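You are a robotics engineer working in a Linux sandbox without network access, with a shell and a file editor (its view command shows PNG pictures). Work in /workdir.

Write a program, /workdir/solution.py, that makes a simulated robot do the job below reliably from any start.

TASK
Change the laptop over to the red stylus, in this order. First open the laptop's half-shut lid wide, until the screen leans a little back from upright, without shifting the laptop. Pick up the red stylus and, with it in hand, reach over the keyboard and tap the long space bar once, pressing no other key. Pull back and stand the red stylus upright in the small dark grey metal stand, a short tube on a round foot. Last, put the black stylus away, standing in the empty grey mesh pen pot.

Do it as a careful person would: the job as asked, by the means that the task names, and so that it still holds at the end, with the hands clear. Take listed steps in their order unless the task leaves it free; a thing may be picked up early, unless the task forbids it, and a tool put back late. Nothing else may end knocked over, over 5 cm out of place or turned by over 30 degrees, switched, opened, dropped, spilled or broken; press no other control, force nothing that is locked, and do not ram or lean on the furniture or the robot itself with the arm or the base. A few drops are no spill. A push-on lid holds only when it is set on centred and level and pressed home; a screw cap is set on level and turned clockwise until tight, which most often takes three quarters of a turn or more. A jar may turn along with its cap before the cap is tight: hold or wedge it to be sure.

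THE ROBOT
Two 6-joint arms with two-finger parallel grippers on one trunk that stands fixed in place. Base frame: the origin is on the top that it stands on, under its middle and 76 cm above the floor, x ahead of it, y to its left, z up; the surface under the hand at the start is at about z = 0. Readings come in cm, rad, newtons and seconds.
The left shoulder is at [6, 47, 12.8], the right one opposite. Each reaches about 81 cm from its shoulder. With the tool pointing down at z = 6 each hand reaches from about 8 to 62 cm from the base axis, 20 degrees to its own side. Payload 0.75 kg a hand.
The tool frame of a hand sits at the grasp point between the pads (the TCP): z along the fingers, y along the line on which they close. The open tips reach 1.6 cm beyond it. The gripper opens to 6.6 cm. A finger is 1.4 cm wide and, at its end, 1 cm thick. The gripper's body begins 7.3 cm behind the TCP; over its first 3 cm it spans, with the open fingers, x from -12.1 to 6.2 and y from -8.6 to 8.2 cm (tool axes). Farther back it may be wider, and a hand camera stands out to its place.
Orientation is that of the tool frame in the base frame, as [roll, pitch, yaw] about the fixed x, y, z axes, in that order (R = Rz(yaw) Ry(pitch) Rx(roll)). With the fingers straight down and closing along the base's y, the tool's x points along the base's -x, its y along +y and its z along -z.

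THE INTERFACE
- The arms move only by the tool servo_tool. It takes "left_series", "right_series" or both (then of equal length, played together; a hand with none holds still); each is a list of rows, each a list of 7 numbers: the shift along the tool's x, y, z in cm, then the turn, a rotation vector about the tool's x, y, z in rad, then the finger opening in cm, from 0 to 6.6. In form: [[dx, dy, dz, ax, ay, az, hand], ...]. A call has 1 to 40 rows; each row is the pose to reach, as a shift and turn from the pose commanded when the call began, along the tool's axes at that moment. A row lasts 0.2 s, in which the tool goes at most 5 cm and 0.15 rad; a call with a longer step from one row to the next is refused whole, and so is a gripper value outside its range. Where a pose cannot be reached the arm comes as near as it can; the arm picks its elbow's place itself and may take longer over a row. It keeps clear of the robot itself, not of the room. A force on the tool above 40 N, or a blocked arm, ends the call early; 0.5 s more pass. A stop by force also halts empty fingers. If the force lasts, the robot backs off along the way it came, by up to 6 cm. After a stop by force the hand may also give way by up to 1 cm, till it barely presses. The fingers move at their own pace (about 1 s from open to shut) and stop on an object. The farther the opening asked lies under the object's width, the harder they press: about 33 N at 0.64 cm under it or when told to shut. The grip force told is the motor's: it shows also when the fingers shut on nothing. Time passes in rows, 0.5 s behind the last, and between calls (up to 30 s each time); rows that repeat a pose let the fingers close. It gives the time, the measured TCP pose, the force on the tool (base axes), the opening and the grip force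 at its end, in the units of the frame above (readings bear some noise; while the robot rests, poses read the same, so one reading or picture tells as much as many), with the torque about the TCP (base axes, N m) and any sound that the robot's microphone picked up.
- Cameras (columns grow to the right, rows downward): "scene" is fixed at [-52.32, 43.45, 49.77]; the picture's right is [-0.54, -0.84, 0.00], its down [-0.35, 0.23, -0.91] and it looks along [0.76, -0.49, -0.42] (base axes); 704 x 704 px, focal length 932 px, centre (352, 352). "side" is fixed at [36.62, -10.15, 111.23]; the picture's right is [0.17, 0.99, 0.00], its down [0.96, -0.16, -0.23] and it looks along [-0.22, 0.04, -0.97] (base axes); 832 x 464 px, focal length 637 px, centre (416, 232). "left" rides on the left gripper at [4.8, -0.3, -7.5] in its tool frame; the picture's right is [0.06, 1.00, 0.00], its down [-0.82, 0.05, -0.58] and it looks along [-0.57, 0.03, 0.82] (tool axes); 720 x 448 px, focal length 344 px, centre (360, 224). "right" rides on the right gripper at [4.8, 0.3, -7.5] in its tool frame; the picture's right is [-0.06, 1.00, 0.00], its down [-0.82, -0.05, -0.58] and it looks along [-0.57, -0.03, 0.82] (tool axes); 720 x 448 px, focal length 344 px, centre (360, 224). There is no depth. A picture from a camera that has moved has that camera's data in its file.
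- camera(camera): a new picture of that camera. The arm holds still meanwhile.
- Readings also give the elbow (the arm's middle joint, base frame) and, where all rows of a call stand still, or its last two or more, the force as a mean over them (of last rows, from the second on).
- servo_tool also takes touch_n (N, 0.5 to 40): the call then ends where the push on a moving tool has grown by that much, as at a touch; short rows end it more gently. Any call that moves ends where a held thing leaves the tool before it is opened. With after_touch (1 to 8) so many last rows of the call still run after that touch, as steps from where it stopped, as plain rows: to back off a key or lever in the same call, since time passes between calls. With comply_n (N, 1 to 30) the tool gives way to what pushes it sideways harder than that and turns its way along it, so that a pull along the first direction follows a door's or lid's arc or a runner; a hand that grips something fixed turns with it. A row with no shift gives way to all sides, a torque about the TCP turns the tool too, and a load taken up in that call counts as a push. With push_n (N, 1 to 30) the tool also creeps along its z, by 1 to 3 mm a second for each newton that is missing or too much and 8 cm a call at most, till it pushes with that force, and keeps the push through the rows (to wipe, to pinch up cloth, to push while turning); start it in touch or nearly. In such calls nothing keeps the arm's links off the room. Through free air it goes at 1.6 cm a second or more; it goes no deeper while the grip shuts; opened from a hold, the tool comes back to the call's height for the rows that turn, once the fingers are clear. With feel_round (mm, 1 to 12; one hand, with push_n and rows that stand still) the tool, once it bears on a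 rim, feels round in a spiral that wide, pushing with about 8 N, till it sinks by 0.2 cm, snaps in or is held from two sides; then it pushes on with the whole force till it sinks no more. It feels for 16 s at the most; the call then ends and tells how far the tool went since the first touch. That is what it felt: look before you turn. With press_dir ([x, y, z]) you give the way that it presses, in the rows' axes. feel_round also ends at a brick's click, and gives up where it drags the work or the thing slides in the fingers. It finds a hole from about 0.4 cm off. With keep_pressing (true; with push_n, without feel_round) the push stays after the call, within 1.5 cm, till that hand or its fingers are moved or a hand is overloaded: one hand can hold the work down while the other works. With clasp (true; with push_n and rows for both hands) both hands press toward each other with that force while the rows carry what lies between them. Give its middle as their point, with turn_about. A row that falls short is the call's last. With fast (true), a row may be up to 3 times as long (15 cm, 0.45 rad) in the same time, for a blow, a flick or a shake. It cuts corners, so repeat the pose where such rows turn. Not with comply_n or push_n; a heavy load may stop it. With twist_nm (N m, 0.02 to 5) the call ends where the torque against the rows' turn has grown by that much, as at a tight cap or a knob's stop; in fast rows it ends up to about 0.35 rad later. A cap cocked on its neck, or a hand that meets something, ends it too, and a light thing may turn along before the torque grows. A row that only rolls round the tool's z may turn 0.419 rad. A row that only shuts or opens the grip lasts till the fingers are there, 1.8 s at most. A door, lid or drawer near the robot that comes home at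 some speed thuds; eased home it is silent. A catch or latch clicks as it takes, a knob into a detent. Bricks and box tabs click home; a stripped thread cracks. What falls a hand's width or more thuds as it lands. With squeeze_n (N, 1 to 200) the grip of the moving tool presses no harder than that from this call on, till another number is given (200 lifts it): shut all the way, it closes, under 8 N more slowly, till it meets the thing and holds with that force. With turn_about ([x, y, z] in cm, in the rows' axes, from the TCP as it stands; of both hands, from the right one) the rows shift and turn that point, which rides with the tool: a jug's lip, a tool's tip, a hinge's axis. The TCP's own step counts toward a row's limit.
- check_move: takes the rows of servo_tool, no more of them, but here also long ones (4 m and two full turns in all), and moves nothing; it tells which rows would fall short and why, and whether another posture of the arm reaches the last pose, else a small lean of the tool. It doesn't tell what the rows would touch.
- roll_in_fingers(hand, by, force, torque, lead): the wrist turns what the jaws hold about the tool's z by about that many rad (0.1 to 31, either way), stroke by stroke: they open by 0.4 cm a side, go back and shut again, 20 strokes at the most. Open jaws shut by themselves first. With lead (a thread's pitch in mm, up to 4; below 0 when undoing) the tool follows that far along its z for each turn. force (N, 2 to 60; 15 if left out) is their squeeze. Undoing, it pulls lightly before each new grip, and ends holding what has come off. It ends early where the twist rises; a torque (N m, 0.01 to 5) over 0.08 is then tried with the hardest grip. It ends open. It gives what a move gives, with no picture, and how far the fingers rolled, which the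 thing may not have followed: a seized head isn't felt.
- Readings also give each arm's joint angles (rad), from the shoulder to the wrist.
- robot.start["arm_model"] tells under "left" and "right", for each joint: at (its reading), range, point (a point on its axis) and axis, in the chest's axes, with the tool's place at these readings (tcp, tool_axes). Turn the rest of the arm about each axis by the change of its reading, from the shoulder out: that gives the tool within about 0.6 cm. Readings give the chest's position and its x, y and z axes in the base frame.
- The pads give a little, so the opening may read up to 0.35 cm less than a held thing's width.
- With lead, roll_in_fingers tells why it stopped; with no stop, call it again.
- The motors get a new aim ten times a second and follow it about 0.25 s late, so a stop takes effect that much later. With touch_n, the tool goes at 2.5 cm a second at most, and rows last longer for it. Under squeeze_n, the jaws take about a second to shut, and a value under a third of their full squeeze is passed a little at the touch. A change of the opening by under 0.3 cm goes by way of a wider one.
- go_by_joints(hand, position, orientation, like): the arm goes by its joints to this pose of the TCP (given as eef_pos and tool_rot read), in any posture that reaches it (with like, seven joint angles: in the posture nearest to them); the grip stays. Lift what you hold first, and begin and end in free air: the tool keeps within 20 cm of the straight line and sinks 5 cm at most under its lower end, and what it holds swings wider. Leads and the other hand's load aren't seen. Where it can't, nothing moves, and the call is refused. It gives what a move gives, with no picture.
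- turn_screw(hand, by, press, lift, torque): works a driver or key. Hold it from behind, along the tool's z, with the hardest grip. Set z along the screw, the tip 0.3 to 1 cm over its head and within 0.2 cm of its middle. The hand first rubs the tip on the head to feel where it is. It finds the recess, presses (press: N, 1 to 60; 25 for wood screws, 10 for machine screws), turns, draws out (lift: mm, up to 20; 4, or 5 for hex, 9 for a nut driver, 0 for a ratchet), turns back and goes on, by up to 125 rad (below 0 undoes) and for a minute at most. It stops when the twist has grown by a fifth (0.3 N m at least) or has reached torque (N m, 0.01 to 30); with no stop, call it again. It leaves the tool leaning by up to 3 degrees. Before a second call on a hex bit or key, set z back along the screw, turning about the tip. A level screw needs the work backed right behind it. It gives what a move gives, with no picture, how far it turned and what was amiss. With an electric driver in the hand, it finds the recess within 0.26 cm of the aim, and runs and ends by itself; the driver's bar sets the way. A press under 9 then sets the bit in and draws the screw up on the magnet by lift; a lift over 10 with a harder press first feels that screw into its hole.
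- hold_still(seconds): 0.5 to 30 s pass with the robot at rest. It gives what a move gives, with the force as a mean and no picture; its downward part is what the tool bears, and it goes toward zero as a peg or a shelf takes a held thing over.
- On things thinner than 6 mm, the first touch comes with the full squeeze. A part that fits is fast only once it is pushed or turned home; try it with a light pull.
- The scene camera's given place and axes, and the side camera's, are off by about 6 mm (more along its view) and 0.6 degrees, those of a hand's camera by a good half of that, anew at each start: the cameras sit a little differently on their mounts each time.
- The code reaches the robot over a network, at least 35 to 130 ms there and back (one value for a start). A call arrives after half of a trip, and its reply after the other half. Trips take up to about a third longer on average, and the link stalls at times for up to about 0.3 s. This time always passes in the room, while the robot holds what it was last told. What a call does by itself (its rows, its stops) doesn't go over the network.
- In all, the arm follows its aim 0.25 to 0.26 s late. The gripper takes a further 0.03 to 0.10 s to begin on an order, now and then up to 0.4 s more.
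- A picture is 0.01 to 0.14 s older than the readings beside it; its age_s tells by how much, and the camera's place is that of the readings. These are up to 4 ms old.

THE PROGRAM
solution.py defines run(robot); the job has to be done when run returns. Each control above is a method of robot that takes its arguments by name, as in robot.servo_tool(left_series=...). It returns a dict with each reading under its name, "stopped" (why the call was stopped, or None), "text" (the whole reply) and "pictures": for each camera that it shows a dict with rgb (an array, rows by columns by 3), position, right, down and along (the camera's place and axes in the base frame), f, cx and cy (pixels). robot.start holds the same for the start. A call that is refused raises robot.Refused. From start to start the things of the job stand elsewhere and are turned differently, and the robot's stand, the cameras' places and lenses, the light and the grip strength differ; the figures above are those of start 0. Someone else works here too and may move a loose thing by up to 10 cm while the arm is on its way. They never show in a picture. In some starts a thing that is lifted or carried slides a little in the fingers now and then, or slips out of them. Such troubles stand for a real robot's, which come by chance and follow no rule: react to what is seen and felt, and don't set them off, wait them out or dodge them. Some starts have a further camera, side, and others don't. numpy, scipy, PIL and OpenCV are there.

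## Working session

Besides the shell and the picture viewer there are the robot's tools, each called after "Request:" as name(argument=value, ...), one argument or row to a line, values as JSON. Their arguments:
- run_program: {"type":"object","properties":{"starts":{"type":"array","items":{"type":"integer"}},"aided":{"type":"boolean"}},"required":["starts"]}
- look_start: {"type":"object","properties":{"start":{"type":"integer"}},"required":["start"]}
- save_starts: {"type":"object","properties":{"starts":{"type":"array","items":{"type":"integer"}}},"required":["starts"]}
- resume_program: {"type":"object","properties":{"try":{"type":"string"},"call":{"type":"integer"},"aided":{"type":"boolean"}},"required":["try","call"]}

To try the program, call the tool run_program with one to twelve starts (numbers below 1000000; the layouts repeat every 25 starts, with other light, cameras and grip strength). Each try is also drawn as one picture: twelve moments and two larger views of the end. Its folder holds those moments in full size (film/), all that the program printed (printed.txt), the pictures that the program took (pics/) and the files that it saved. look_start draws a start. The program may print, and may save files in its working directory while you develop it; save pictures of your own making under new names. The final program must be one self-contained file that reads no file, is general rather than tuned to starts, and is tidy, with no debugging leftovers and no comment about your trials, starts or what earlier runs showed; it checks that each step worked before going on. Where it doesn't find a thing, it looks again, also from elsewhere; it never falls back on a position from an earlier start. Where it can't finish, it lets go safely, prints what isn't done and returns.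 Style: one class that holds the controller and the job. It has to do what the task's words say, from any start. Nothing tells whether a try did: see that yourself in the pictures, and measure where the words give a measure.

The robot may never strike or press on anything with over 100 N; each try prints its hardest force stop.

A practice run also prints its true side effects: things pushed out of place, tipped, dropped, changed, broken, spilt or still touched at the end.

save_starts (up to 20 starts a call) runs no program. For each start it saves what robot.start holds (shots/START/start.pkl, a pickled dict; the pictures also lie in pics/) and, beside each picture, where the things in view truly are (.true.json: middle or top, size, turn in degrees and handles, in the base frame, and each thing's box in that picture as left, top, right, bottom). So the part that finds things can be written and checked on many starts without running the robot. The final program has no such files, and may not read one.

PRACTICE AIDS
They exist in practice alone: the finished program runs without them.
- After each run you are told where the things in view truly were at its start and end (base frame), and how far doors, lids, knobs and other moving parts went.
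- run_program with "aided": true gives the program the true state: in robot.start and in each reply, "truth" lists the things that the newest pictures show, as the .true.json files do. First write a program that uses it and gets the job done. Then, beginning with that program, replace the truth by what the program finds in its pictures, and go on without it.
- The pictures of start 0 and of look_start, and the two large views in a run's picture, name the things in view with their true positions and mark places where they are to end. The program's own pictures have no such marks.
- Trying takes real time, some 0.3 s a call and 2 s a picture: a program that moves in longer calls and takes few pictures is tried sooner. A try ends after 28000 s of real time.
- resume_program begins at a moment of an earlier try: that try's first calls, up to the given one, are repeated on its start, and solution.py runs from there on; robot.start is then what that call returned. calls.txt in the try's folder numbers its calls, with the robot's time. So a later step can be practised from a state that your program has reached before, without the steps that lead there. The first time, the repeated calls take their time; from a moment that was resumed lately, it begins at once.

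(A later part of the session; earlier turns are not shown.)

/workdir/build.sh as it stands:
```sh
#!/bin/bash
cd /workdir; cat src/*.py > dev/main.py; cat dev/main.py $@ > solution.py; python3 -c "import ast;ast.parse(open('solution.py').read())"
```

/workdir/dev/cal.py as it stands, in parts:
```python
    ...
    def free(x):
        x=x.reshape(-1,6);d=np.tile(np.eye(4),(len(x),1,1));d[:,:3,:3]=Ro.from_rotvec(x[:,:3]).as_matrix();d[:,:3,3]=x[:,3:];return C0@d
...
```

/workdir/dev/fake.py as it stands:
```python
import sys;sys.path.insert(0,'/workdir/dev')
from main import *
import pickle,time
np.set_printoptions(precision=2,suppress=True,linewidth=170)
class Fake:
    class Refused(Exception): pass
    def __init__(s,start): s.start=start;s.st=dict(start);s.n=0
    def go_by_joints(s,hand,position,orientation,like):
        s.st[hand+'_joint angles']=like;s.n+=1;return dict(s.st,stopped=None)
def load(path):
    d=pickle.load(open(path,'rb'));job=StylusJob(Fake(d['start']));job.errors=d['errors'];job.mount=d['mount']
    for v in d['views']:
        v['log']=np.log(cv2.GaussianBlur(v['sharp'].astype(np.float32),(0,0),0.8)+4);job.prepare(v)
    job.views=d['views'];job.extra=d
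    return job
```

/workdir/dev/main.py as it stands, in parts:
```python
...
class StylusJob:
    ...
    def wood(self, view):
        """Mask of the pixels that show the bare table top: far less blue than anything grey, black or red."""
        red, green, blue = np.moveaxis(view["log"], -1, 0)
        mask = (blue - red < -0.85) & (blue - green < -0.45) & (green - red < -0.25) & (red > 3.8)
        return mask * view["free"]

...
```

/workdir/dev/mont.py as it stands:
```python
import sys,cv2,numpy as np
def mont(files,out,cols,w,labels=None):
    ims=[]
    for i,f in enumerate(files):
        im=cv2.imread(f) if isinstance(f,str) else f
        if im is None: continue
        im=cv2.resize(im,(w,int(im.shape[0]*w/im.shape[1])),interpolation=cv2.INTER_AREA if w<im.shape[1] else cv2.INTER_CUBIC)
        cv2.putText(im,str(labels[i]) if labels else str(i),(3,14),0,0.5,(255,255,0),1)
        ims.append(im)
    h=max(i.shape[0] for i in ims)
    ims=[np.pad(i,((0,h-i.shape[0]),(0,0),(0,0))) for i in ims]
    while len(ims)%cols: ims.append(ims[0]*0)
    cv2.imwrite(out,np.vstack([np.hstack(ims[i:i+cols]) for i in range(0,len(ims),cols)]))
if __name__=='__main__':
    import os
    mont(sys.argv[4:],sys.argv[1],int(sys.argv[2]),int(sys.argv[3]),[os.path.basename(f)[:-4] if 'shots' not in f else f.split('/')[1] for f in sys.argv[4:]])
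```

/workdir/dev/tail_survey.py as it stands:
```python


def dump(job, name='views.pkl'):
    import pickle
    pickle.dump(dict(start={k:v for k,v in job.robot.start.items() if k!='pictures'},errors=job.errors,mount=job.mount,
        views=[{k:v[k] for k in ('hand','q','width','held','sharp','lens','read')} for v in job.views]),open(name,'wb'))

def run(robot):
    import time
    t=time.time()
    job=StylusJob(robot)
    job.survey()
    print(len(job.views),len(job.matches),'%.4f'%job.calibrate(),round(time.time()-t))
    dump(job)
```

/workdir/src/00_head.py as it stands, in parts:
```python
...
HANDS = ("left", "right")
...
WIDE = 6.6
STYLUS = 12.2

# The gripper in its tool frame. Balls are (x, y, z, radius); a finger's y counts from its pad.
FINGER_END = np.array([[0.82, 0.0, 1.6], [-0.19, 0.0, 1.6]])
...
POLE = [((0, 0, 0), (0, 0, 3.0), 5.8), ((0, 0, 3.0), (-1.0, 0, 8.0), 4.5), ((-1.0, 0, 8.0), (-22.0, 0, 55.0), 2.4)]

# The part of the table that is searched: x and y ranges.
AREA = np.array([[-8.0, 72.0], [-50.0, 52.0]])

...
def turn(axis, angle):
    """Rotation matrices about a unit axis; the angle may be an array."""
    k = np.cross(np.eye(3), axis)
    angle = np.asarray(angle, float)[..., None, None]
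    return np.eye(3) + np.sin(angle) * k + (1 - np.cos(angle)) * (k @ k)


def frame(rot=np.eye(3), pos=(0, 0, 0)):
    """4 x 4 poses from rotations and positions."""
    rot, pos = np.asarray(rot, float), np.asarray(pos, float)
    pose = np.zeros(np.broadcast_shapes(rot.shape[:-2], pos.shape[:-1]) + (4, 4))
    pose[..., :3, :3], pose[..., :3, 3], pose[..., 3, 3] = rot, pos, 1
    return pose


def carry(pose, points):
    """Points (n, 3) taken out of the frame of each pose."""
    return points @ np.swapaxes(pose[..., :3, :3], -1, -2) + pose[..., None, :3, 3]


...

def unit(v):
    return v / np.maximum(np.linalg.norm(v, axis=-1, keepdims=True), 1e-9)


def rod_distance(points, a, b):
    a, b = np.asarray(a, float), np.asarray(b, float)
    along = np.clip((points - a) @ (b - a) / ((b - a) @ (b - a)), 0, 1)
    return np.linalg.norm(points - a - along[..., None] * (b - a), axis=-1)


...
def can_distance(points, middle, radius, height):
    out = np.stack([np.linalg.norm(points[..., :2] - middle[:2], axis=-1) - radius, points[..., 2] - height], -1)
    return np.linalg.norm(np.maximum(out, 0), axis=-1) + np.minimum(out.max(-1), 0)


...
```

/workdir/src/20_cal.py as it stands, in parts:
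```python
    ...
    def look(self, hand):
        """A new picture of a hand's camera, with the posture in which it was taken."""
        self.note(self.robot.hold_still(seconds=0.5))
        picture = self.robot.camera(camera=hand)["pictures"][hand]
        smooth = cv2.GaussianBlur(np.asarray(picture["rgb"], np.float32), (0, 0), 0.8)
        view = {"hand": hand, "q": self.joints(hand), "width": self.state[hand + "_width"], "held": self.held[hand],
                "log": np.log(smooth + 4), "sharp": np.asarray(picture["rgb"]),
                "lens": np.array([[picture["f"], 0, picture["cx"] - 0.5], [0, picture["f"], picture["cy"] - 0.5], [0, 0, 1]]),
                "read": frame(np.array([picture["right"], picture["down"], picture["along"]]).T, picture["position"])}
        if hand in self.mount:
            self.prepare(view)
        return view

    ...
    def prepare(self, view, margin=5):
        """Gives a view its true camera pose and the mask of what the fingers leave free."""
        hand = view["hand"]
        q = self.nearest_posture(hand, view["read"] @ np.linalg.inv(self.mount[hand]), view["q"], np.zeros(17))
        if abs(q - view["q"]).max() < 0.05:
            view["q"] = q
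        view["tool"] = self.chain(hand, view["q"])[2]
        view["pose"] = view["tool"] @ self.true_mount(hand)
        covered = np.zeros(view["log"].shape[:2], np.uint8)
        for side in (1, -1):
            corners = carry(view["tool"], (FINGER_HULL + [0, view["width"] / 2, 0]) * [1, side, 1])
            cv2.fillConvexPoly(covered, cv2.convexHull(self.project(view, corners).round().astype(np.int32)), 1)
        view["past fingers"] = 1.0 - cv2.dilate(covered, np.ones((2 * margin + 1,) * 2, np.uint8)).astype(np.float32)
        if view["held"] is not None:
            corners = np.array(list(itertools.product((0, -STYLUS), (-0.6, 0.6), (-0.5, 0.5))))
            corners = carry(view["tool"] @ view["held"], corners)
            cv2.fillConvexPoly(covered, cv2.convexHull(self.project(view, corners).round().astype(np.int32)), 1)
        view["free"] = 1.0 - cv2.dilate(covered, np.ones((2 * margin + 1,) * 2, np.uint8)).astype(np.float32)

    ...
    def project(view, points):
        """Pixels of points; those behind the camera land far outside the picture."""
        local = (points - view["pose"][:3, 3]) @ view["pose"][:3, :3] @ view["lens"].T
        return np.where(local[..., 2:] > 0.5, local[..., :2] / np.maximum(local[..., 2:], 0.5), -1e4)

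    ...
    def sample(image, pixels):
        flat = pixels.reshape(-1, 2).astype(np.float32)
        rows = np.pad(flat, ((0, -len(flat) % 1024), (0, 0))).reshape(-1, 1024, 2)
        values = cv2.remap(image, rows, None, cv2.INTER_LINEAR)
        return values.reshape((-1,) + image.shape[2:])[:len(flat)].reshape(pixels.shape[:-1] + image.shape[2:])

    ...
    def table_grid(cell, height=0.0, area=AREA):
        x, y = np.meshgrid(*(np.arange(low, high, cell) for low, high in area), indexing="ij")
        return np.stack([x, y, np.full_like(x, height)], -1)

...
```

View /tmp/a.png

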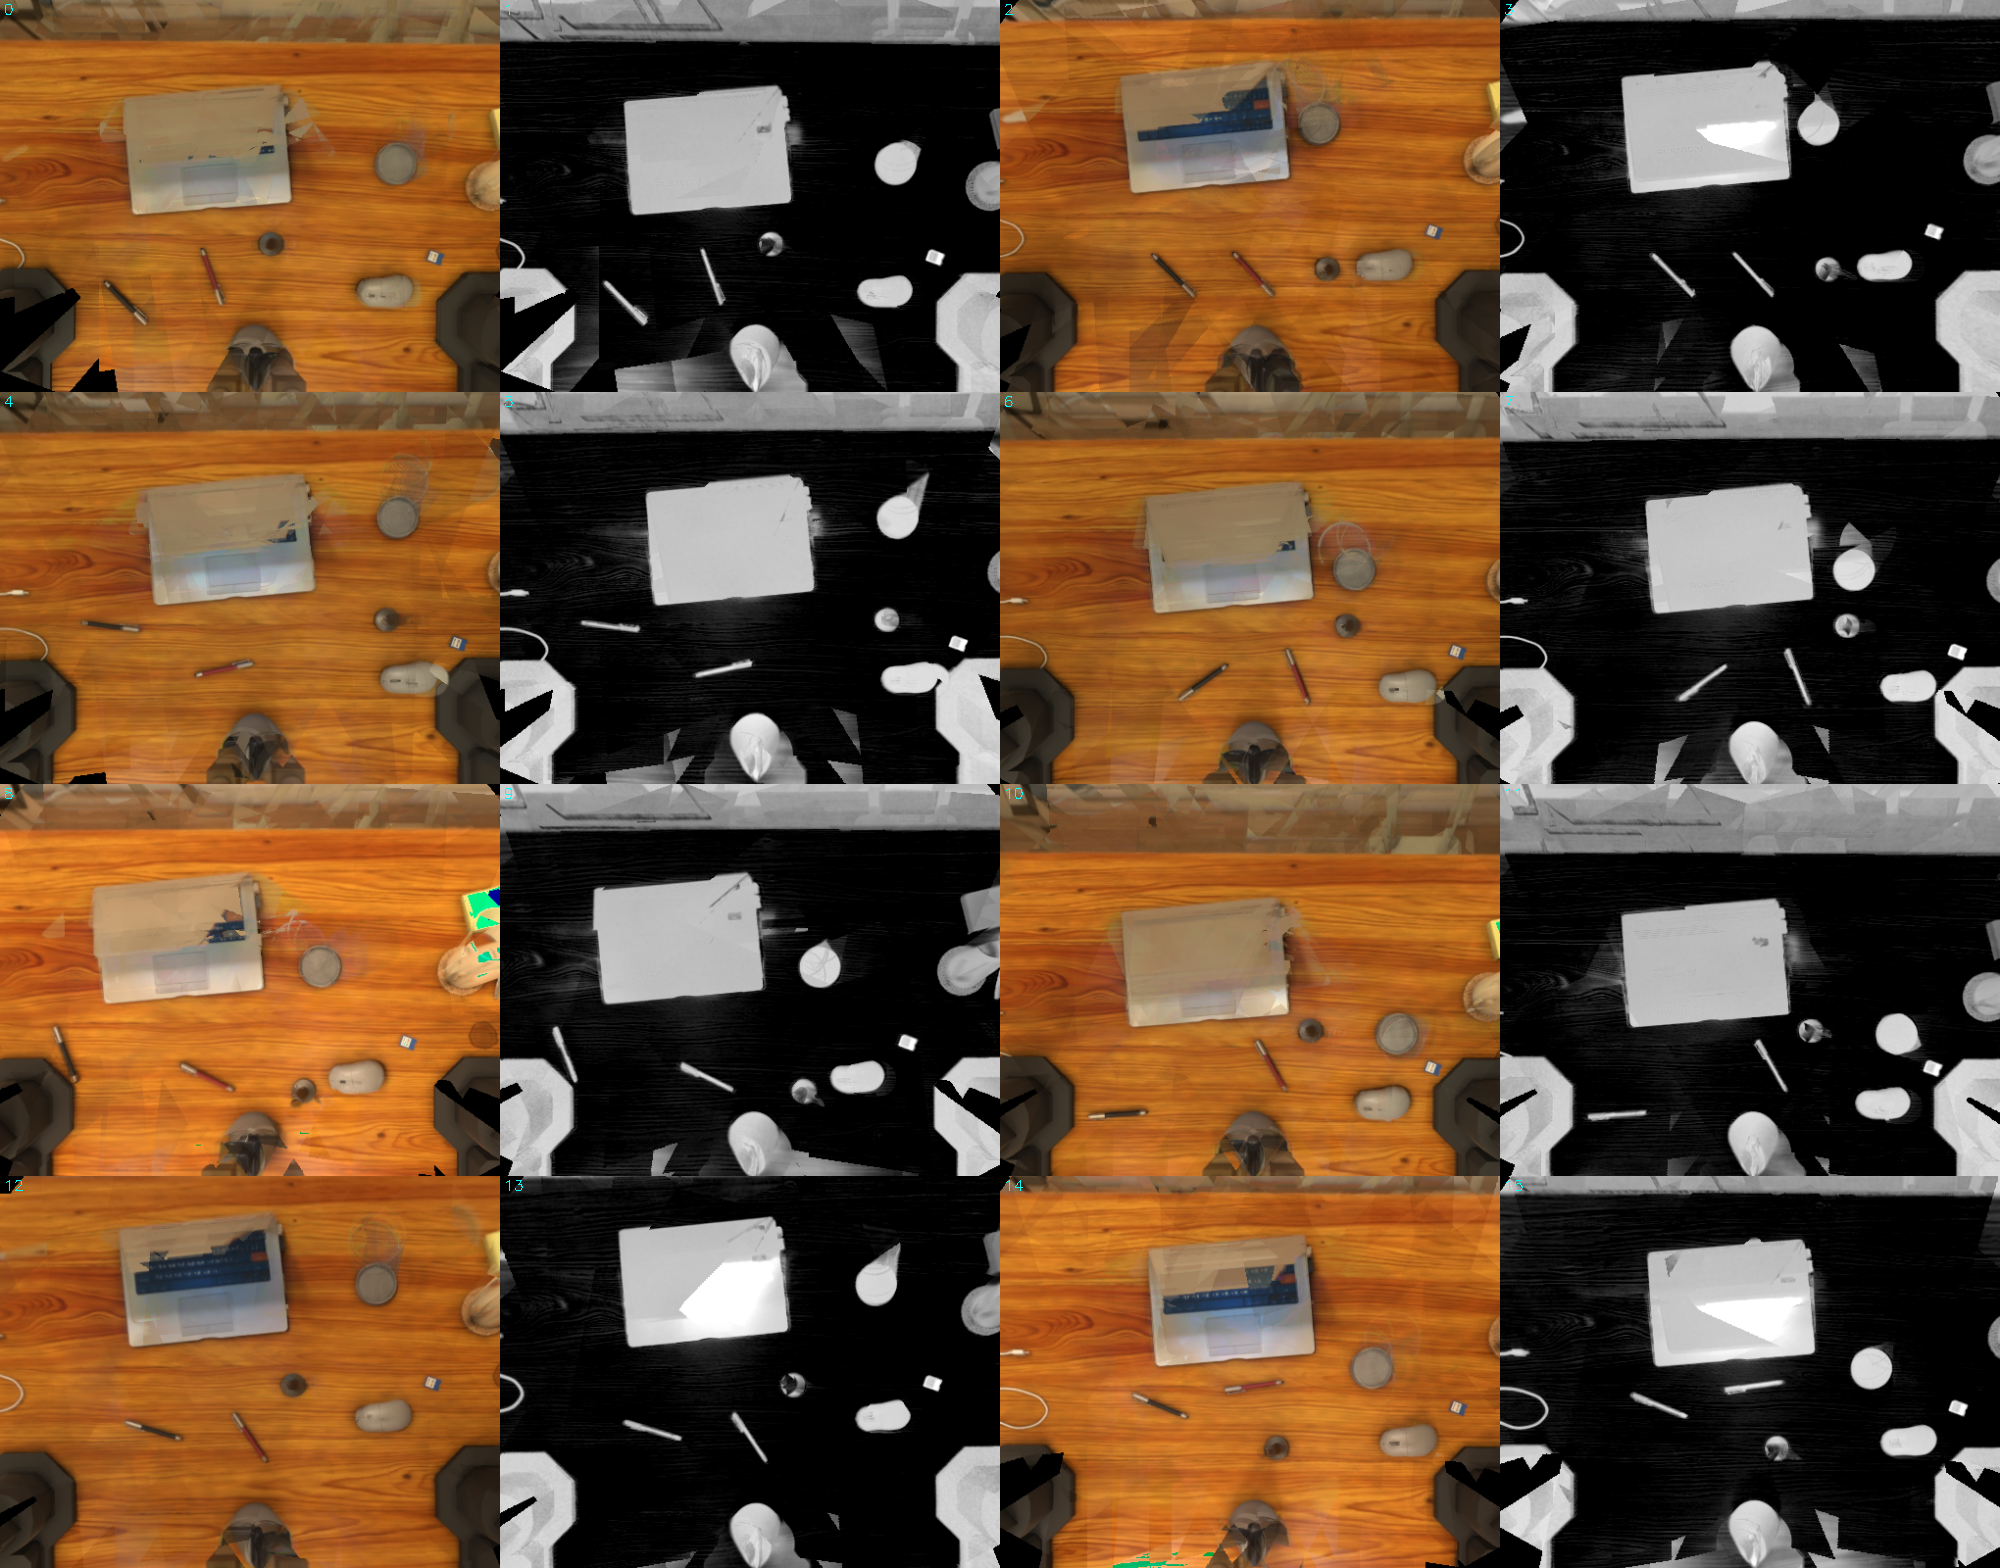

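View /tmp/b.png

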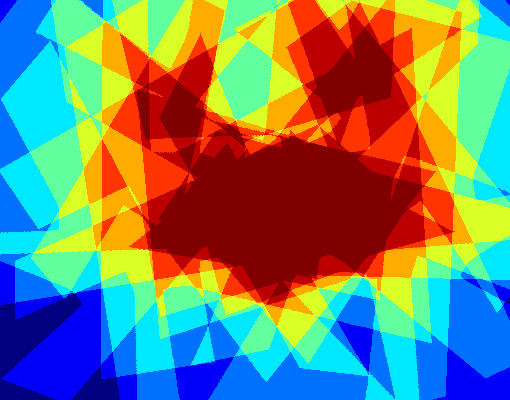

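```bash
cd /workdir/dev && cat > m2.py <<'E'
from fake import *
from mont import mont
for s in (0,1,5,7,9,12,17,19):
    job=load(f'../runs/006_start{s}/views.pkl')
    out=[]
    for h in HANDS:
        l=np.concatenate([v['log'][job.wood(v)>0][::50] for v in job.views if v['hand']==h])
        per=[np.median(v['log'][job.wood(v)>0],0) for v in job.views if v['hand']==h]
        out+=[np.exp(np.median(l,0)).round(),np.percentile(l[:,2]-l[:,1],[10,50,90,99]),np.ptp([p[2]-p[1] for p in per]).round(2),np.median(l[:,0]-l[:,1]).round(2)]
    print(s,*out)
    for h in HANDS: print('    ',h,np.degrees(job.errors[h][:8]),job.errors[h][8:11],job.errors[h][14:])
E
python3 m2.py; python3 - <<'E'
import json,glob,numpy as np
for s in range(25):
    th={}
    for f in glob.glob(f'/workdir/shots/{s}/pics/*.true.json'):
        for t in json.load(open(f))['things']: th[t['name']]=t
    l=th.get('laptop lid');b=th.get('space bar')
    print(s,l and (l['now'],l['axis'][:2]),b and l and np.round(np.subtract(b['centre'],l['pivot']),1),end=' | ')
E
```

```text
0 [161.  93.  29.] [-1.4  -1.19 -0.71 -0.53] 0.23 0.53 [168.  93.  29.] [-1.45 -1.2  -0.66 -0.52] 0.2 0.58
     left [ 0.5  -0.38 -0.25 -0.41 -2.2   6.02  0.11  0.42] [ 0.   -0.17 -0.  ] [-0.53 -0.05  0.42]
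     right [ 1.7   0.3  -0.27 -6.59 -0.34 -2.74 -0.33 -0.11] [-0.    0.17 -0.06] [ 0.16  0.1  -0.03]
1 [145.  79.  23.] [-1.46 -1.22 -0.76 -0.52] 0.17 0.59 [180. 101.  34.] [-1.35 -1.11 -0.62 -0.5 ] 0.26 0.56
     left [-1.96 -0.09  0.2   5.36 -0.5   1.01 -0.15 -0.27] [0.   0.22 0.  ] [-0.27 -0.32  0.36]
     right [ 0.27  0.05 -0.13  0.05 -1.33  2.42 -0.01  0.  ] [-0.   -0.22 -0.09] [-0.2   0.36  0.15]
5 [168.  98.  32.] [-1.33 -1.14 -0.68 -0.52] 0.18 0.52 [160.  91.  31.] [-1.36 -1.1  -0.6  -0.49] 0.2 0.55
     left [-0.37  0.2  -0.77  0.04 -1.57  3.15  0.09  0.13] [ 0.   -0.03 -0.12] [ 0.09  0.05 -0.47]
     right [ 0.86 -0.07 -0.46 -1.94 -3.4  -0.87 -0.07  0.42] [-0.    0.03 -0.12] [-0.39 -0.09  0.24]
7 [154.  89.  29.] [-1.35 -1.13 -0.71 -0.51] 0.14 0.54 [164.  94.  31.] [-1.35 -1.13 -0.62 -0.49] 0.26 0.54
     left [-0.16 -0.39  0.21 -0.01  1.65 -0.83  0.    0.2 ] [-0.    0.18 -0.05] [ 0.2  -0.17 -0.43]
     right [-0.17 -0.26 -0.03  1.56  1.02  1.24  0.02  0.21] [ 0.   -0.18 -0.07] [-0.34  0.04  0.22]
9 [199. 109.  34.] [-1.34 -1.17 -0.69 -0.51] 0.13 0.58 [211. 117.  39.] [-1.34 -1.12 -0.6  -0.49] 0.26 0.58
     left [ 0.73  0.25  0.13 -2.68  0.62 -2.04  0.06 -0.27] [-0.    0.05  0.01] [0.05 0.07 0.23]
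     right [-0.44 -0.13 -0.28  1.98  0.54  0.36  0.12  0.29] [ 0.   -0.05 -0.1 ] [-0.59 -0.    0.91]
12 [172.  91.  29.] [-1.42 -1.19 -0.63 -0.51] 0.24 0.61 [171.  97.  33.] [-1.33 -1.11 -0.58 -0.48] 0.26 0.54
     left [ 0.67  0.09 -0.37 -1.28  0.28  0.64  0.09  0.16] [-0.   -0.06  0.02] [-0.03 -0.09  0.35]
     right [-0.32  0.06 -0.08  0.06  1.02  3.18  0.04  0.11] [ 0.    0.06 -0.02] [ 0.17 -0.19 -0.07]
17 [173.  96.  30.] [-1.34 -1.15 -0.73 -0.51] 0.2 0.57 [163.  89.  28.] [-1.41 -1.17 -0.67 -0.5 ] 0.21 0.61
     left [-1.35 -0.19  0.32  1.98  1.81  1.58 -0.07  0.03] [0.   0.1  0.01] [ 0.16 -0.05 -0.09]
     right [ 1.11  0.36 -0.48 -1.13 -1.02 -1.08 -0.02 -0.04] [-0.   -0.1  -0.14] [0.43 0.38 0.11]
19 [196. 112.  37.] [-1.29 -1.11 -0.71 -0.5 ] 0.15 0.56 [176.  96.  31.] [-1.38 -1.15 -0.64 -0.49] 0.28 0.6
     left [ 0.75 -0.15  0.08 -1.19 -2.57 -3.31  0.09  0.03] [-0.    0.04 -0.04] [-0.17 -0.2  -0.78]
     right [-0.2  -0.13 -0.45 -0.2  -0.28 -2.25  0.1   0.33] [ 0.   -0.04 -0.21] [-0.27 -0.39  0.03]
0 (35.0, [-0.09, 1.0]) [-11.5   1.3   0.2] | 1 (35.0, [-0.09, 1.0]) [-11.5   1.3   0.2] | 2 (35.0, [-0.09, 1.0]) [-11.5   1.3   0.2] | 3 (35.0, [-0.09, 1.0]) [-11.5   1.3   0.2] | 4 (35.0, [-0.09, 1.0]) [-11.5   1.3   0.2] | 5 (35.0, [-0.09, 1.0]) [-11.5   1.3   0.2] | 6 (35.0, [-0.09, 1.0]) [-11.5   1.3   0.2] | 7 (35.0, [-0.09, 1.0]) [-11.5   1.3   0.2] | 8 (35.0, [-0.09, 1.0]) [-11.5   1.3   0.2] | 9 (35.0, [-0.09, 1.0]) [-11.5   1.3   0.2] | 10 (35.0, [-0.09, 1.0]) [-11.5   1.3   0.2] | 11 (35.0, [-0.09, 1.0]) [-11.5   1.3   0.2] | 12 (35.0, [-0.09, 1.0]) [-11.5   1.3   0.2] | 13 (35.0, [-0.09, 1.0]) [-11.5   1.3   0.2] | 14 (35.0, [-0.09, 1.0]) [-11.5   1.3   0.2] | 15 (35.0, [-0.09, 1.0]) [-11.5   1.3   0.2] | 16 (35.0, [-0.09, 1.0]) [-11.5   1.3   0.2] | 17 (35.0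, [-0.09, 1.0]) [-11.5   1.4   0.2] | 18 (35.0, [-0.09, 1.0]) [-11.5   1.3   0.2] | 19 (35.0, [-0.09, 1.0]) [-11.5   1.3   0.2] | 20 (35.0, [-0.09, 1.0]) [-11.5   1.3   0.2] | 21 (35.0, [-0.09, 1.0]) [-11.5   1.3   0.2] | 22 (35.0, [-0.09, 1.0]) [-11.5   1.3   0.2] | 23 (35.0, [-0.09, 1.0]) [-11.5   1.3   0.2] | 24 (35.0, [-0.09, 1.0]) [-11.5   1.4   0.2] | 
```

```bash
cd /workdir && rm src/01_const.py && python3 - <<'E'
import re
p='src/20_cal.py';s=open(p).read()
s=s.replace('''        smooth = cv2.GaussianBlur(np.asarray(picture["rgb"], np.float32), (0, 0), 0.8)
''','')
s=s.replace('''                "log": np.log(smooth + 4), "sharp": np.asarray(picture["rgb"]),
''','''                "sharp": np.asarray(picture["rgb"]),
''')
s=s.replace('''        """Gives a view its true camera pose and the mask of what the fingers leave free."""
        hand = view["hand"]
''','''        """Gives a view its true camera pose, the mask of what the fingers leave free and two colour measures.

        Both measures are 0 on the table's wood. One is 1 on grey things, the other on dark ones, even in glare.
        """
        hand = view["hand"]
        view["log"] = np.log(cv2.GaussianBlur(view["sharp"].astype(np.float32), (0, 0), 0.8) + 4)
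        _, green, blue = np.moveaxis(view["log"], -1, 0)
        view["grey"], view["dark"] = np.clip((blue - green + 1.0) / 0.6, 0, 1), np.clip(blue - 1.7 * green + 4.0, 0, 1)
''')
open(p,'w').write(s)
p='dev/fake.py';s=open(p).read()
s=s.replace("v['log']=np.log(cv2.GaussianBlur(v['sharp'].astype(np.float32),(0,0),0.8)+4);","")
open(p,'w').write(s)
p='src/00_head.py';s=open(p).read()
s=s.replace('''STYLUS = 12.2
''','''
# The things. A stylus from its tip: end of the cone, start of the clip, start of the cap, length; its radius.
CONE, CLIP, CAP, STYLUS, BARREL = 1.45, 7.95, 8.7, 12.2, 0.48
STAND_FOOT, STAND_TUBE, STAND_HEIGHT, STAND_FLOOR = 2.4, 1.0, 5.0, 0.8
POT_RADIUS, POT_HEIGHT, POT_FLOOR = 4.0, 9.8, 0.4
# The laptop in its own frame: origin under the middle of its base, x toward the hinge.
DECK = np.array([11.3, 16.25, 1.0])
HINGE, LID = np.array([11.05, 0.0, 0.9]), 22.5
SPACE_BAR = np.array([-0.3, 2.33, 1.15])
''')
s=s.replace("AREA = np.array([[-8.0, 72.0], [-50.0, 52.0]])","AREA = np.array([[-8.0, 68.0], [-60.0, 56.0]])")
s=s.replace('''def unit(v):''','''def lying(place, height=0.0):
    """Poses on the table from x, y and, if there is one, a heading."""
    place = np.asarray(place, float)
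    heading = place[..., 2] if place.shape[-1] > 2 else 0.0
    return frame(turn(Z, heading), place[..., :1] * X + place[..., 1:2] * Y + height * Z)


def lid_pose(laptop, angle):
    """Frame of the lid: origin on the hinge, x up along the screen, z out of the lid's back... """
    return lying(laptop) @ frame(turn(Y, angle) @ turn(Z, np.pi), HINGE)


def unit(v):''')
open(p,'w').write(s)
E
cat > src/30_things.py <<'E'

    # ------------------------------------------------------------------ finding things

    @staticmethod
    def stylus_outline(places, camera):
        """Points on the outline of lying styluses (middle and heading of the tip), and their outward normals."""
        pose = lying(places, BARREL)
        axis = pose[:, None, :3, 0]
        spine = carry(pose, np.outer(STYLUS / 2 - np.r_[np.linspace(CONE + 0.2, CLIP - 0.2, 8), 0.22, STYLUS], X))
        ray = unit(spine - camera)
        side = unit(np.cross(axis, ray))
        ahead = np.cross(ray, side)
        butt = spine[:, 9:] + BARREL * np.cross(axis, side[:, 9:]) * -np.sign((ray[:, 9:] * axis).sum(-1, keepdims=True))
        across = np.linspace(-1, 1, 3)[:, None] * side[:, 8:9]
        points = [spine[:, :8] + BARREL * side[:, :8], spine[:, :8] - BARREL * side[:, :8],
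                  spine[:, 8:9] + 0.22 * ahead[:, 8:9] + 0.03 * across, butt + 0.2 * across]
        normals = [side[:, :8], -side[:, :8], ahead[:, 8:9] + 0 * across, -ahead[:, 9:] + 0 * across]
        return np.concatenate(points, 1), np.concatenate(normals, 1)

    @staticmethod
    def can_outline(radius, height):
        """The outline of an upright can: its foot on the near side, its top on the far side."""
        def outline(places, camera):
            normals = turn(Z, np.linspace(0, 2 * np.pi, 32, endpoint=False)) @ X
            points = lying(places)[:, None, :3, 3] + radius * normals
            far = ((points - camera) * normals).sum(-1, keepdims=True) > 0
            return points + far * height * Z, np.broadcast_to(normals, points.shape)
        return outline

    @staticmethod
    def deck_outline(places, camera):
        """The front and the sides of the laptop's base."""
        front = [(-1, y, -1, 0) for y in np.linspace(0.25, 0.9, 7)]
        side = [(x, 1, 0, 1) for x in np.linspace(-0.85, 0.1, 7)]
        marks = np.vstack([front + side, np.array(front + side) * [1, -1, 1, -1]])
        pose = lying(places)
        points = carry(pose, np.pad(marks[:, :2] * DECK[:2], ((0, 0), (0, 1))))
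        normals = np.pad(marks[:, 2:], ((0, 0), (0, 1))) @ np.swapaxes(pose[:, :3, :3], 1, 2)
        far = ((points - camera) * normals).sum(-1, keepdims=True) > 0
        return points + np.where(far, 0.8, 0.2) * Z, normals

    def contrast(self, views, outline, measure, places, reach):
        """For each place, the sum of the steps of a measure across the outline, and how many points are in view."""
        total = count = np.zeros(len(places))
        for view in views:
            camera = view["pose"][:3, 3]
            points, normals = outline(places, camera)
            distance = np.linalg.norm(points - camera, axis=-1, keepdims=True)
            step = np.maximum(reach, 1.3 * distance / view["lens"][0, 0]) * normals
            pixels = self.project(view, np.array([points - step, points + step]))
            seen = (self.sample(view["free"], pixels) > 0.99).all(0) * np.minimum(25 / distance[..., 0], 1) ** 2
            inside, outside = self.sample(view[measure], pixels)
            total, count = total + (seen * (inside - outside)).sum(-1), count + seen.mean(-1)
        return total / points.shape[1], count

    def climb(self, score, guess, spread, rounds=9):
        """The parameters near a guess with the highest score; score is also told how fine the search has got."""
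        guess, spread = np.array(guess, float), np.array(spread, float)
        for fine in np.linspace(0, 1, rounds):
            tries = guess + spread * self.random.normal(size=(120, len(guess)))
            tries[0] = guess
            best = tries[np.argsort(-score(tries, fine))[:12]]
            guess, spread = best.mean(0), 0.25 * spread + best.std(0)
        return guess

    def fit(self, views, outline, measure, guess, spread):
        """Fits an outline to the views; gives its place and its mean contrast, from 0 to 1."""
        views = [v for v in views if self.contrast([v], outline, measure, np.array([guess]), 0.2)[1] > 0]
        if not views:
            return np.array(guess), 0.0
        place = self.climb(lambda tries, fine: self.contrast(views, outline, measure, tries, 0.4 * 0.25 ** fine)[0],
                           guess, spread)
        total, count = self.contrast(views, outline, measure, place[None], 0.2)
        return place, total[0] / max(count[0], 0.25)

    def footprints(self, views, measure, cell, area=AREA, height=0.4):
        """Map of the table with the least value of a measure that any view shows; NaN where none shows it."""
        grid = self.table_grid(cell, height, area)
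        least = np.full(grid.shape[:2], np.nan, np.float32)
        for view in views:
            pixels, camera = self.project(view, grid), view["pose"][:3, 3]
            seen = (self.sample(view["free"], pixels) > 0.99) & (np.linalg.norm(grid - camera, axis=-1) < 3 * camera[2])
            least = np.fmin(least, np.where(seen, self.sample(view[measure], pixels), np.nan))
        return grid, least

    def spots(self, views, measure, area, half, corner, band, headings):
        """Places whose footprint is most like a rounded rectangle with bare table around it, best first."""
        cell = band / 3
        grid, least = self.footprints(views, measure, cell, area)
        least[self.fixed_distance(grid) < 0] = np.nan
        image = np.nan_to_num(least - 0.5)
        span = int((np.hypot(*half) + band) / cell) + 2
        offsets = np.stack(np.mgrid[-span:span + 1, -span:span + 1], -1) * cell
        scores = []
        for heading in headings:
            out = abs(offsets @ turn(Z, heading)[:2, :2]) - half + corner
            gap = np.linalg.norm(np.maximum(out, 0), axis=-1) + np.minimum(out.max(-1), 0) - corner
            inner, outer = (gap < 0) & (gap > -3 * band), (gap > cell / 2) & (gap < cell / 2 + band)
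            scores.append(cv2.filter2D(image, -1, inner / inner.sum() - outer / outer.sum(), borderType=cv2.BORDER_CONSTANT))
        best = np.max(scores, 0)
        peaks = np.argwhere((best == ndimage.maximum_filter(best, span)) & (best > 0.25))
        peaks = sorted(map(tuple, peaks), key=lambda peak: -best[peak])[:5]
        return [np.r_[grid[peak][:2], headings[np.argmax([s[peak] for s in scores])]] for peak in peaks]

    def colour(self, views, points):
        """The median log colour that the views show at points; NaN if they show none of them."""
        seen = []
        for view in views:
            pixels = self.project(view, points)
            seen.extend(self.sample(view["log"], pixels)[self.sample(view["free"], pixels) > 0.99])
        return np.median(seen, 0) if len(seen) > len(points) / 2 else np.full(3, np.nan)

    def find_stylus(self, name, views, area):
        found = []
        for spot in self.spots(views, "dark", area, (STYLUS / 2, BARREL), 0, 0.6, np.radians(np.arange(0, 180, 4))):
            ends = [self.colour(views, carry(lying(spot, BARREL), np.outer(np.linspace(a, b, 6), X)))
                    for a, b in ((-4.2, -3.0), (3.0, 4.2), (-1.5, 1.5))]
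            red, green, _ = ends[2]
            if abs(ends[0][1] - ends[1][1]) > 0.25 and (red - green > 0.65) == (name == "red"):
                spot[2] += np.pi * (ends[1][1] > ends[0][1])
                found.append(self.fit(views, self.stylus_outline, "dark", spot, (0.25, 0.25, 0.03)))
        return found

    def find(self, name, views, near=None):
        """Looks for a thing in the views, all over the table or near a place; tells whether it is found."""
        area = AREA if near is None else np.add.outer(near[:2], (-19, 19))
        if name == "laptop":
            found = [self.fit(views, self.deck_outline, "grey", spot, (0.4, 0.4, 0.03))
                     for spot in self.spots(views, "grey", area, DECK[:2], 1, 1.5, np.radians(np.arange(-45, 46, 3)))[:1]]
        elif name in ("stand", "pot"):
            measure, radius, height = ("dark", STAND_FOOT, 0.4) if name == "stand" else ("grey", POT_RADIUS, POT_HEIGHT)
            found = [self.fit(views, self.can_outline(radius, height), measure, spot[:2], (0.3, 0.3))
                     for spot in self.spots(views, measure, area, (radius, radius), radius, 0.9, [0.0])]
        else:
            found = self.find_stylus(name, views, area)
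        self.found = found
        place, quality = max(found, key=lambda pair: pair[1], default=(None, 0))
        if quality > 0.3:
            self.place[name] = place
        return quality > 0.3

    def fixed_distance(self, points):
        """Distance from the robot's own fixed parts."""
        gaps = [rod_distance(points, a, b) - radius for a, b, radius in POLE]
        gaps += [can_distance(points, self.shoulder[hand], *size) for hand in HANDS for size in ARM_FOOT]
        return np.min(gaps, 0)

    def thing_distances(self, points):
        return {"unknown": points[..., 2] - np.where(points[..., 0] > 22, 15, 10)}
E
python3 - <<'E'
p='/workdir/src/00_head.py';s=open(p).read()
s=s.replace('''# The part of the table that''','''ARM_FOOT = [(11.0, 1.5), (7.0, 8.5), (5.0, 17.0)]

# The part of the table that''').replace("2.4)]\n\nARM","2.4)]\nARM")
open(p,'w').write(s)
E
./build.sh dev/tail_survey.py; cd dev; cat > truth.py <<'E'
import json,glob,numpy as np
T={0:[(15.1,8.8,-160),(9.6,26.5,-135),(21.6,-3.0),(38,-28.2),(40,10)],1:[(15.9,.5,-138),(15.8,16.8,-135),(16.7,-14.6),(46.1,-13.1),(45,10)],5:[(14.4,6.4,-79),(23.3,29.5,-98),(24.1,-26.9),(44.8,-29.2),(40,5)],7:[(14.2,-8.7,21),(13.1,10.2,125),(24.6,-19),(35.9,-20.5),(40,5)],9:[(12,9.5,64),(16.8,38.5,21),(9.4,-10.2),(34.6,-13.6),(40,15)],12:[(14.4,-3.4,30),(4.3,27.6,94),(21.7,-11.5),(21.2,-29),(35,10)],17:[(18.4,1.1,33),(20,20.6,72),(29.1,-8),(49.3,-25.2),(50,10)],19:[(28.2,.2,98),(24,19.3,68),(15.8,-4.5),(32.1,-23.7),(45,5)]}
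N=['red','black','stand','pot','laptop']
def truth(s):
    d={}
    for n,t in zip(N,T[s]):
        t=np.array(t,float)
        if n=='laptop': t=np.r_[t,np.radians(5)]
        elif len(t)==3: t[2]=np.radians(t[2]+180)
        d[n]=t
    return d
def err(p,t):
    e=np.array(p)-t
    if len(e)==3: e[2]=np.degrees((e[2]+np.pi)%(2*np.pi)-np.pi)
    return e
E
cat > m3.py <<'E'
from fake import *
from truth import *
for s in T:
    job=load(f'../runs/006_start{s}/views.pkl');tr=truth(s);print(s,end=' ')
    t=time.time()
    for n in N:
        ok=job.find(n,job.views)
        print(n[:3],err(job.place[n],tr[n]).round(2) if ok else None,np.array(sorted([-q for _,q in job.found])[:2])*-1,end=' ')
    print('%.1f'%(time.time()-t))
E
python3 m3.py
```

```text
0 red [ 0.43 -0.1   0.12] [0.82] bla [ 0.62 -0.18 -0.11] [0.77 0.35] sta [ 0.49 -0.39] [0.5  0.21] pot [ 0.36 -0.58] [0.82 0.14] lap [ 0.52 -0.5  -0.5 ] [0.57] 7.5
1 red [ 0.14 -0.16  1.01] [0.81] bla [ 0.02 -0.18 -0.04] [0.72] sta [ 0.3  -0.31] [0.53 0.2 ] pot [ 0.39 -0.1 ] [0.75 0.14] lap [ 0.13 -0.02  0.41] [0.54] 8.1
5 red [ 0.94 -0.2   0.67] [0.75] bla [ 0.78 -0.17  0.37] [0.59 0.37] sta [ 1.28 -0.19] [0.5  0.39] pot [1.37 0.05] [0.79 0.12] lap [ 0.99 -0.06  0.23] [0.4] 8.6
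7 red [-0.38 -0.22  0.53] [0.65] bla [-0.29  0.2  -0.2 ] [0.85] sta [-0.44  0.06] [0.47 0.2 ] pot [-0.3   0.07] [0.55 0.15] lap [-0.63  0.12  0.22] [0.47] 9.5
9 red [ 0.08  0.07 -0.32] [0.63] bla [-0.12 -0.07 -0.18] [0.73] sta [-0.23  0.13] [0.34 0.16] pot [-0.05  0.26] [0.63 0.24] lap [-0.38  0.42  0.16] [0.44] 9.3
12 red [-0.02 -0.16 -0.68] [0.68] bla [0.24 0.23 0.49] [0.76] sta [-0.18  0.03] [0.44 0.18] pot [-0.2  -0.02] [0.64 0.17] lap [-0.22  0.05 -0.28] [0.45] 9.1
17 red [ 0.1  -0.29  1.45] [0.71] bla [-0.04 -0.06  1.21] [0.69 0.03] sta [0.12 0.06] [0.49 0.17] pot [0.36 0.42] [0.83 0.13] lap [-0.26  0.6   0.95] [0.49] 9.3
19 red [ 0.84 -0.11 -0.03] [0.69] bla [ 0.97 -0.15 -0.18] [0.72 0.49] sta [ 0.58 -0.08] [0.46 0.28] pot [ 0.52 -0.2 ] [0.67 0.12] lap [ 0.53 -0.27 -0.23] [0.44] 7.9
```

```bash
cd /workdir/dev && cat > m4.py <<'E'
from fake import *
from truth import *
from mont import mont
ims=[];st=[]
def crop(v,c,r,k):
    M=np.array([[k,0,-(c[0]-r)*k],[0,k,-(c[1]-r)*k]],float)
    return cv2.warpAffine(np.ascontiguousarray(v['sharp'][...,::-1]),M,(2*r*k,2*r*k),flags=cv2.INTER_CUBIC),M
for s in T:
    job=load(f'../runs/006_start{s}/views.pkl')
    for i in (6,15):
        v=job.views[i]
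        for side in (-1,1):
            P=job.project(v,carry(v['tool'],(FINGER_END+[0,v['width']/2,0])*[1,side,1]))
            im,M=crop(v,P.mean(0),30,4)
            for p in P: cv2.drawMarker(im,tuple((M@np.r_[p,1]).round().astype(int)),(0,255,0),0,9)
            ims.append(im)
    job.find('stand',job.views);c=np.r_[job.place['stand'],2]
    if s in (5,9):
      print(job.found)
      vs=[v for v in job.views if job.sample(v['free'],job.project(v,c[None]))[0]>.99][:8]
      for v in vs:
        im,M=crop(v,job.project(v,c),40,3)
        for p in job.project(v,job.can_outline(2.4,.4)(c[None,:2],v['pose'][:3,3])[0][0]): cv2.circle(im,tuple((M@np.r_[p,1]).round().astype(int)),1,(0,255,0))
        st.append(im)
mont(ims+st,'/tmp/a.png',8,240)
E
python3 m4.py
```

```text
[(array([ 25.38, -27.09]), np.float64(0.4954415419391152)), (array([-5.79, 43.68]), np.float64(0.22851980463051874)), (array([ -6.73, -44.23]), np.float64(0.09266355836264004)), (array([ -5.71, -51.04]), np.float64(0.007463696184433147)), (array([ 15.29, -50.85]), np.float64(0.3938139544907684))]
[(array([ -7.22, -43.84]), np.float64(0.2119342505154884)), (array([-3.51, 44.04]), np.float64(0.09862442492433249)), (array([  9.17, -10.07]), np.float64(0.34341647769981576)), (array([-5.62, 47.04]), np.float64(0.019592606904440632))]
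```

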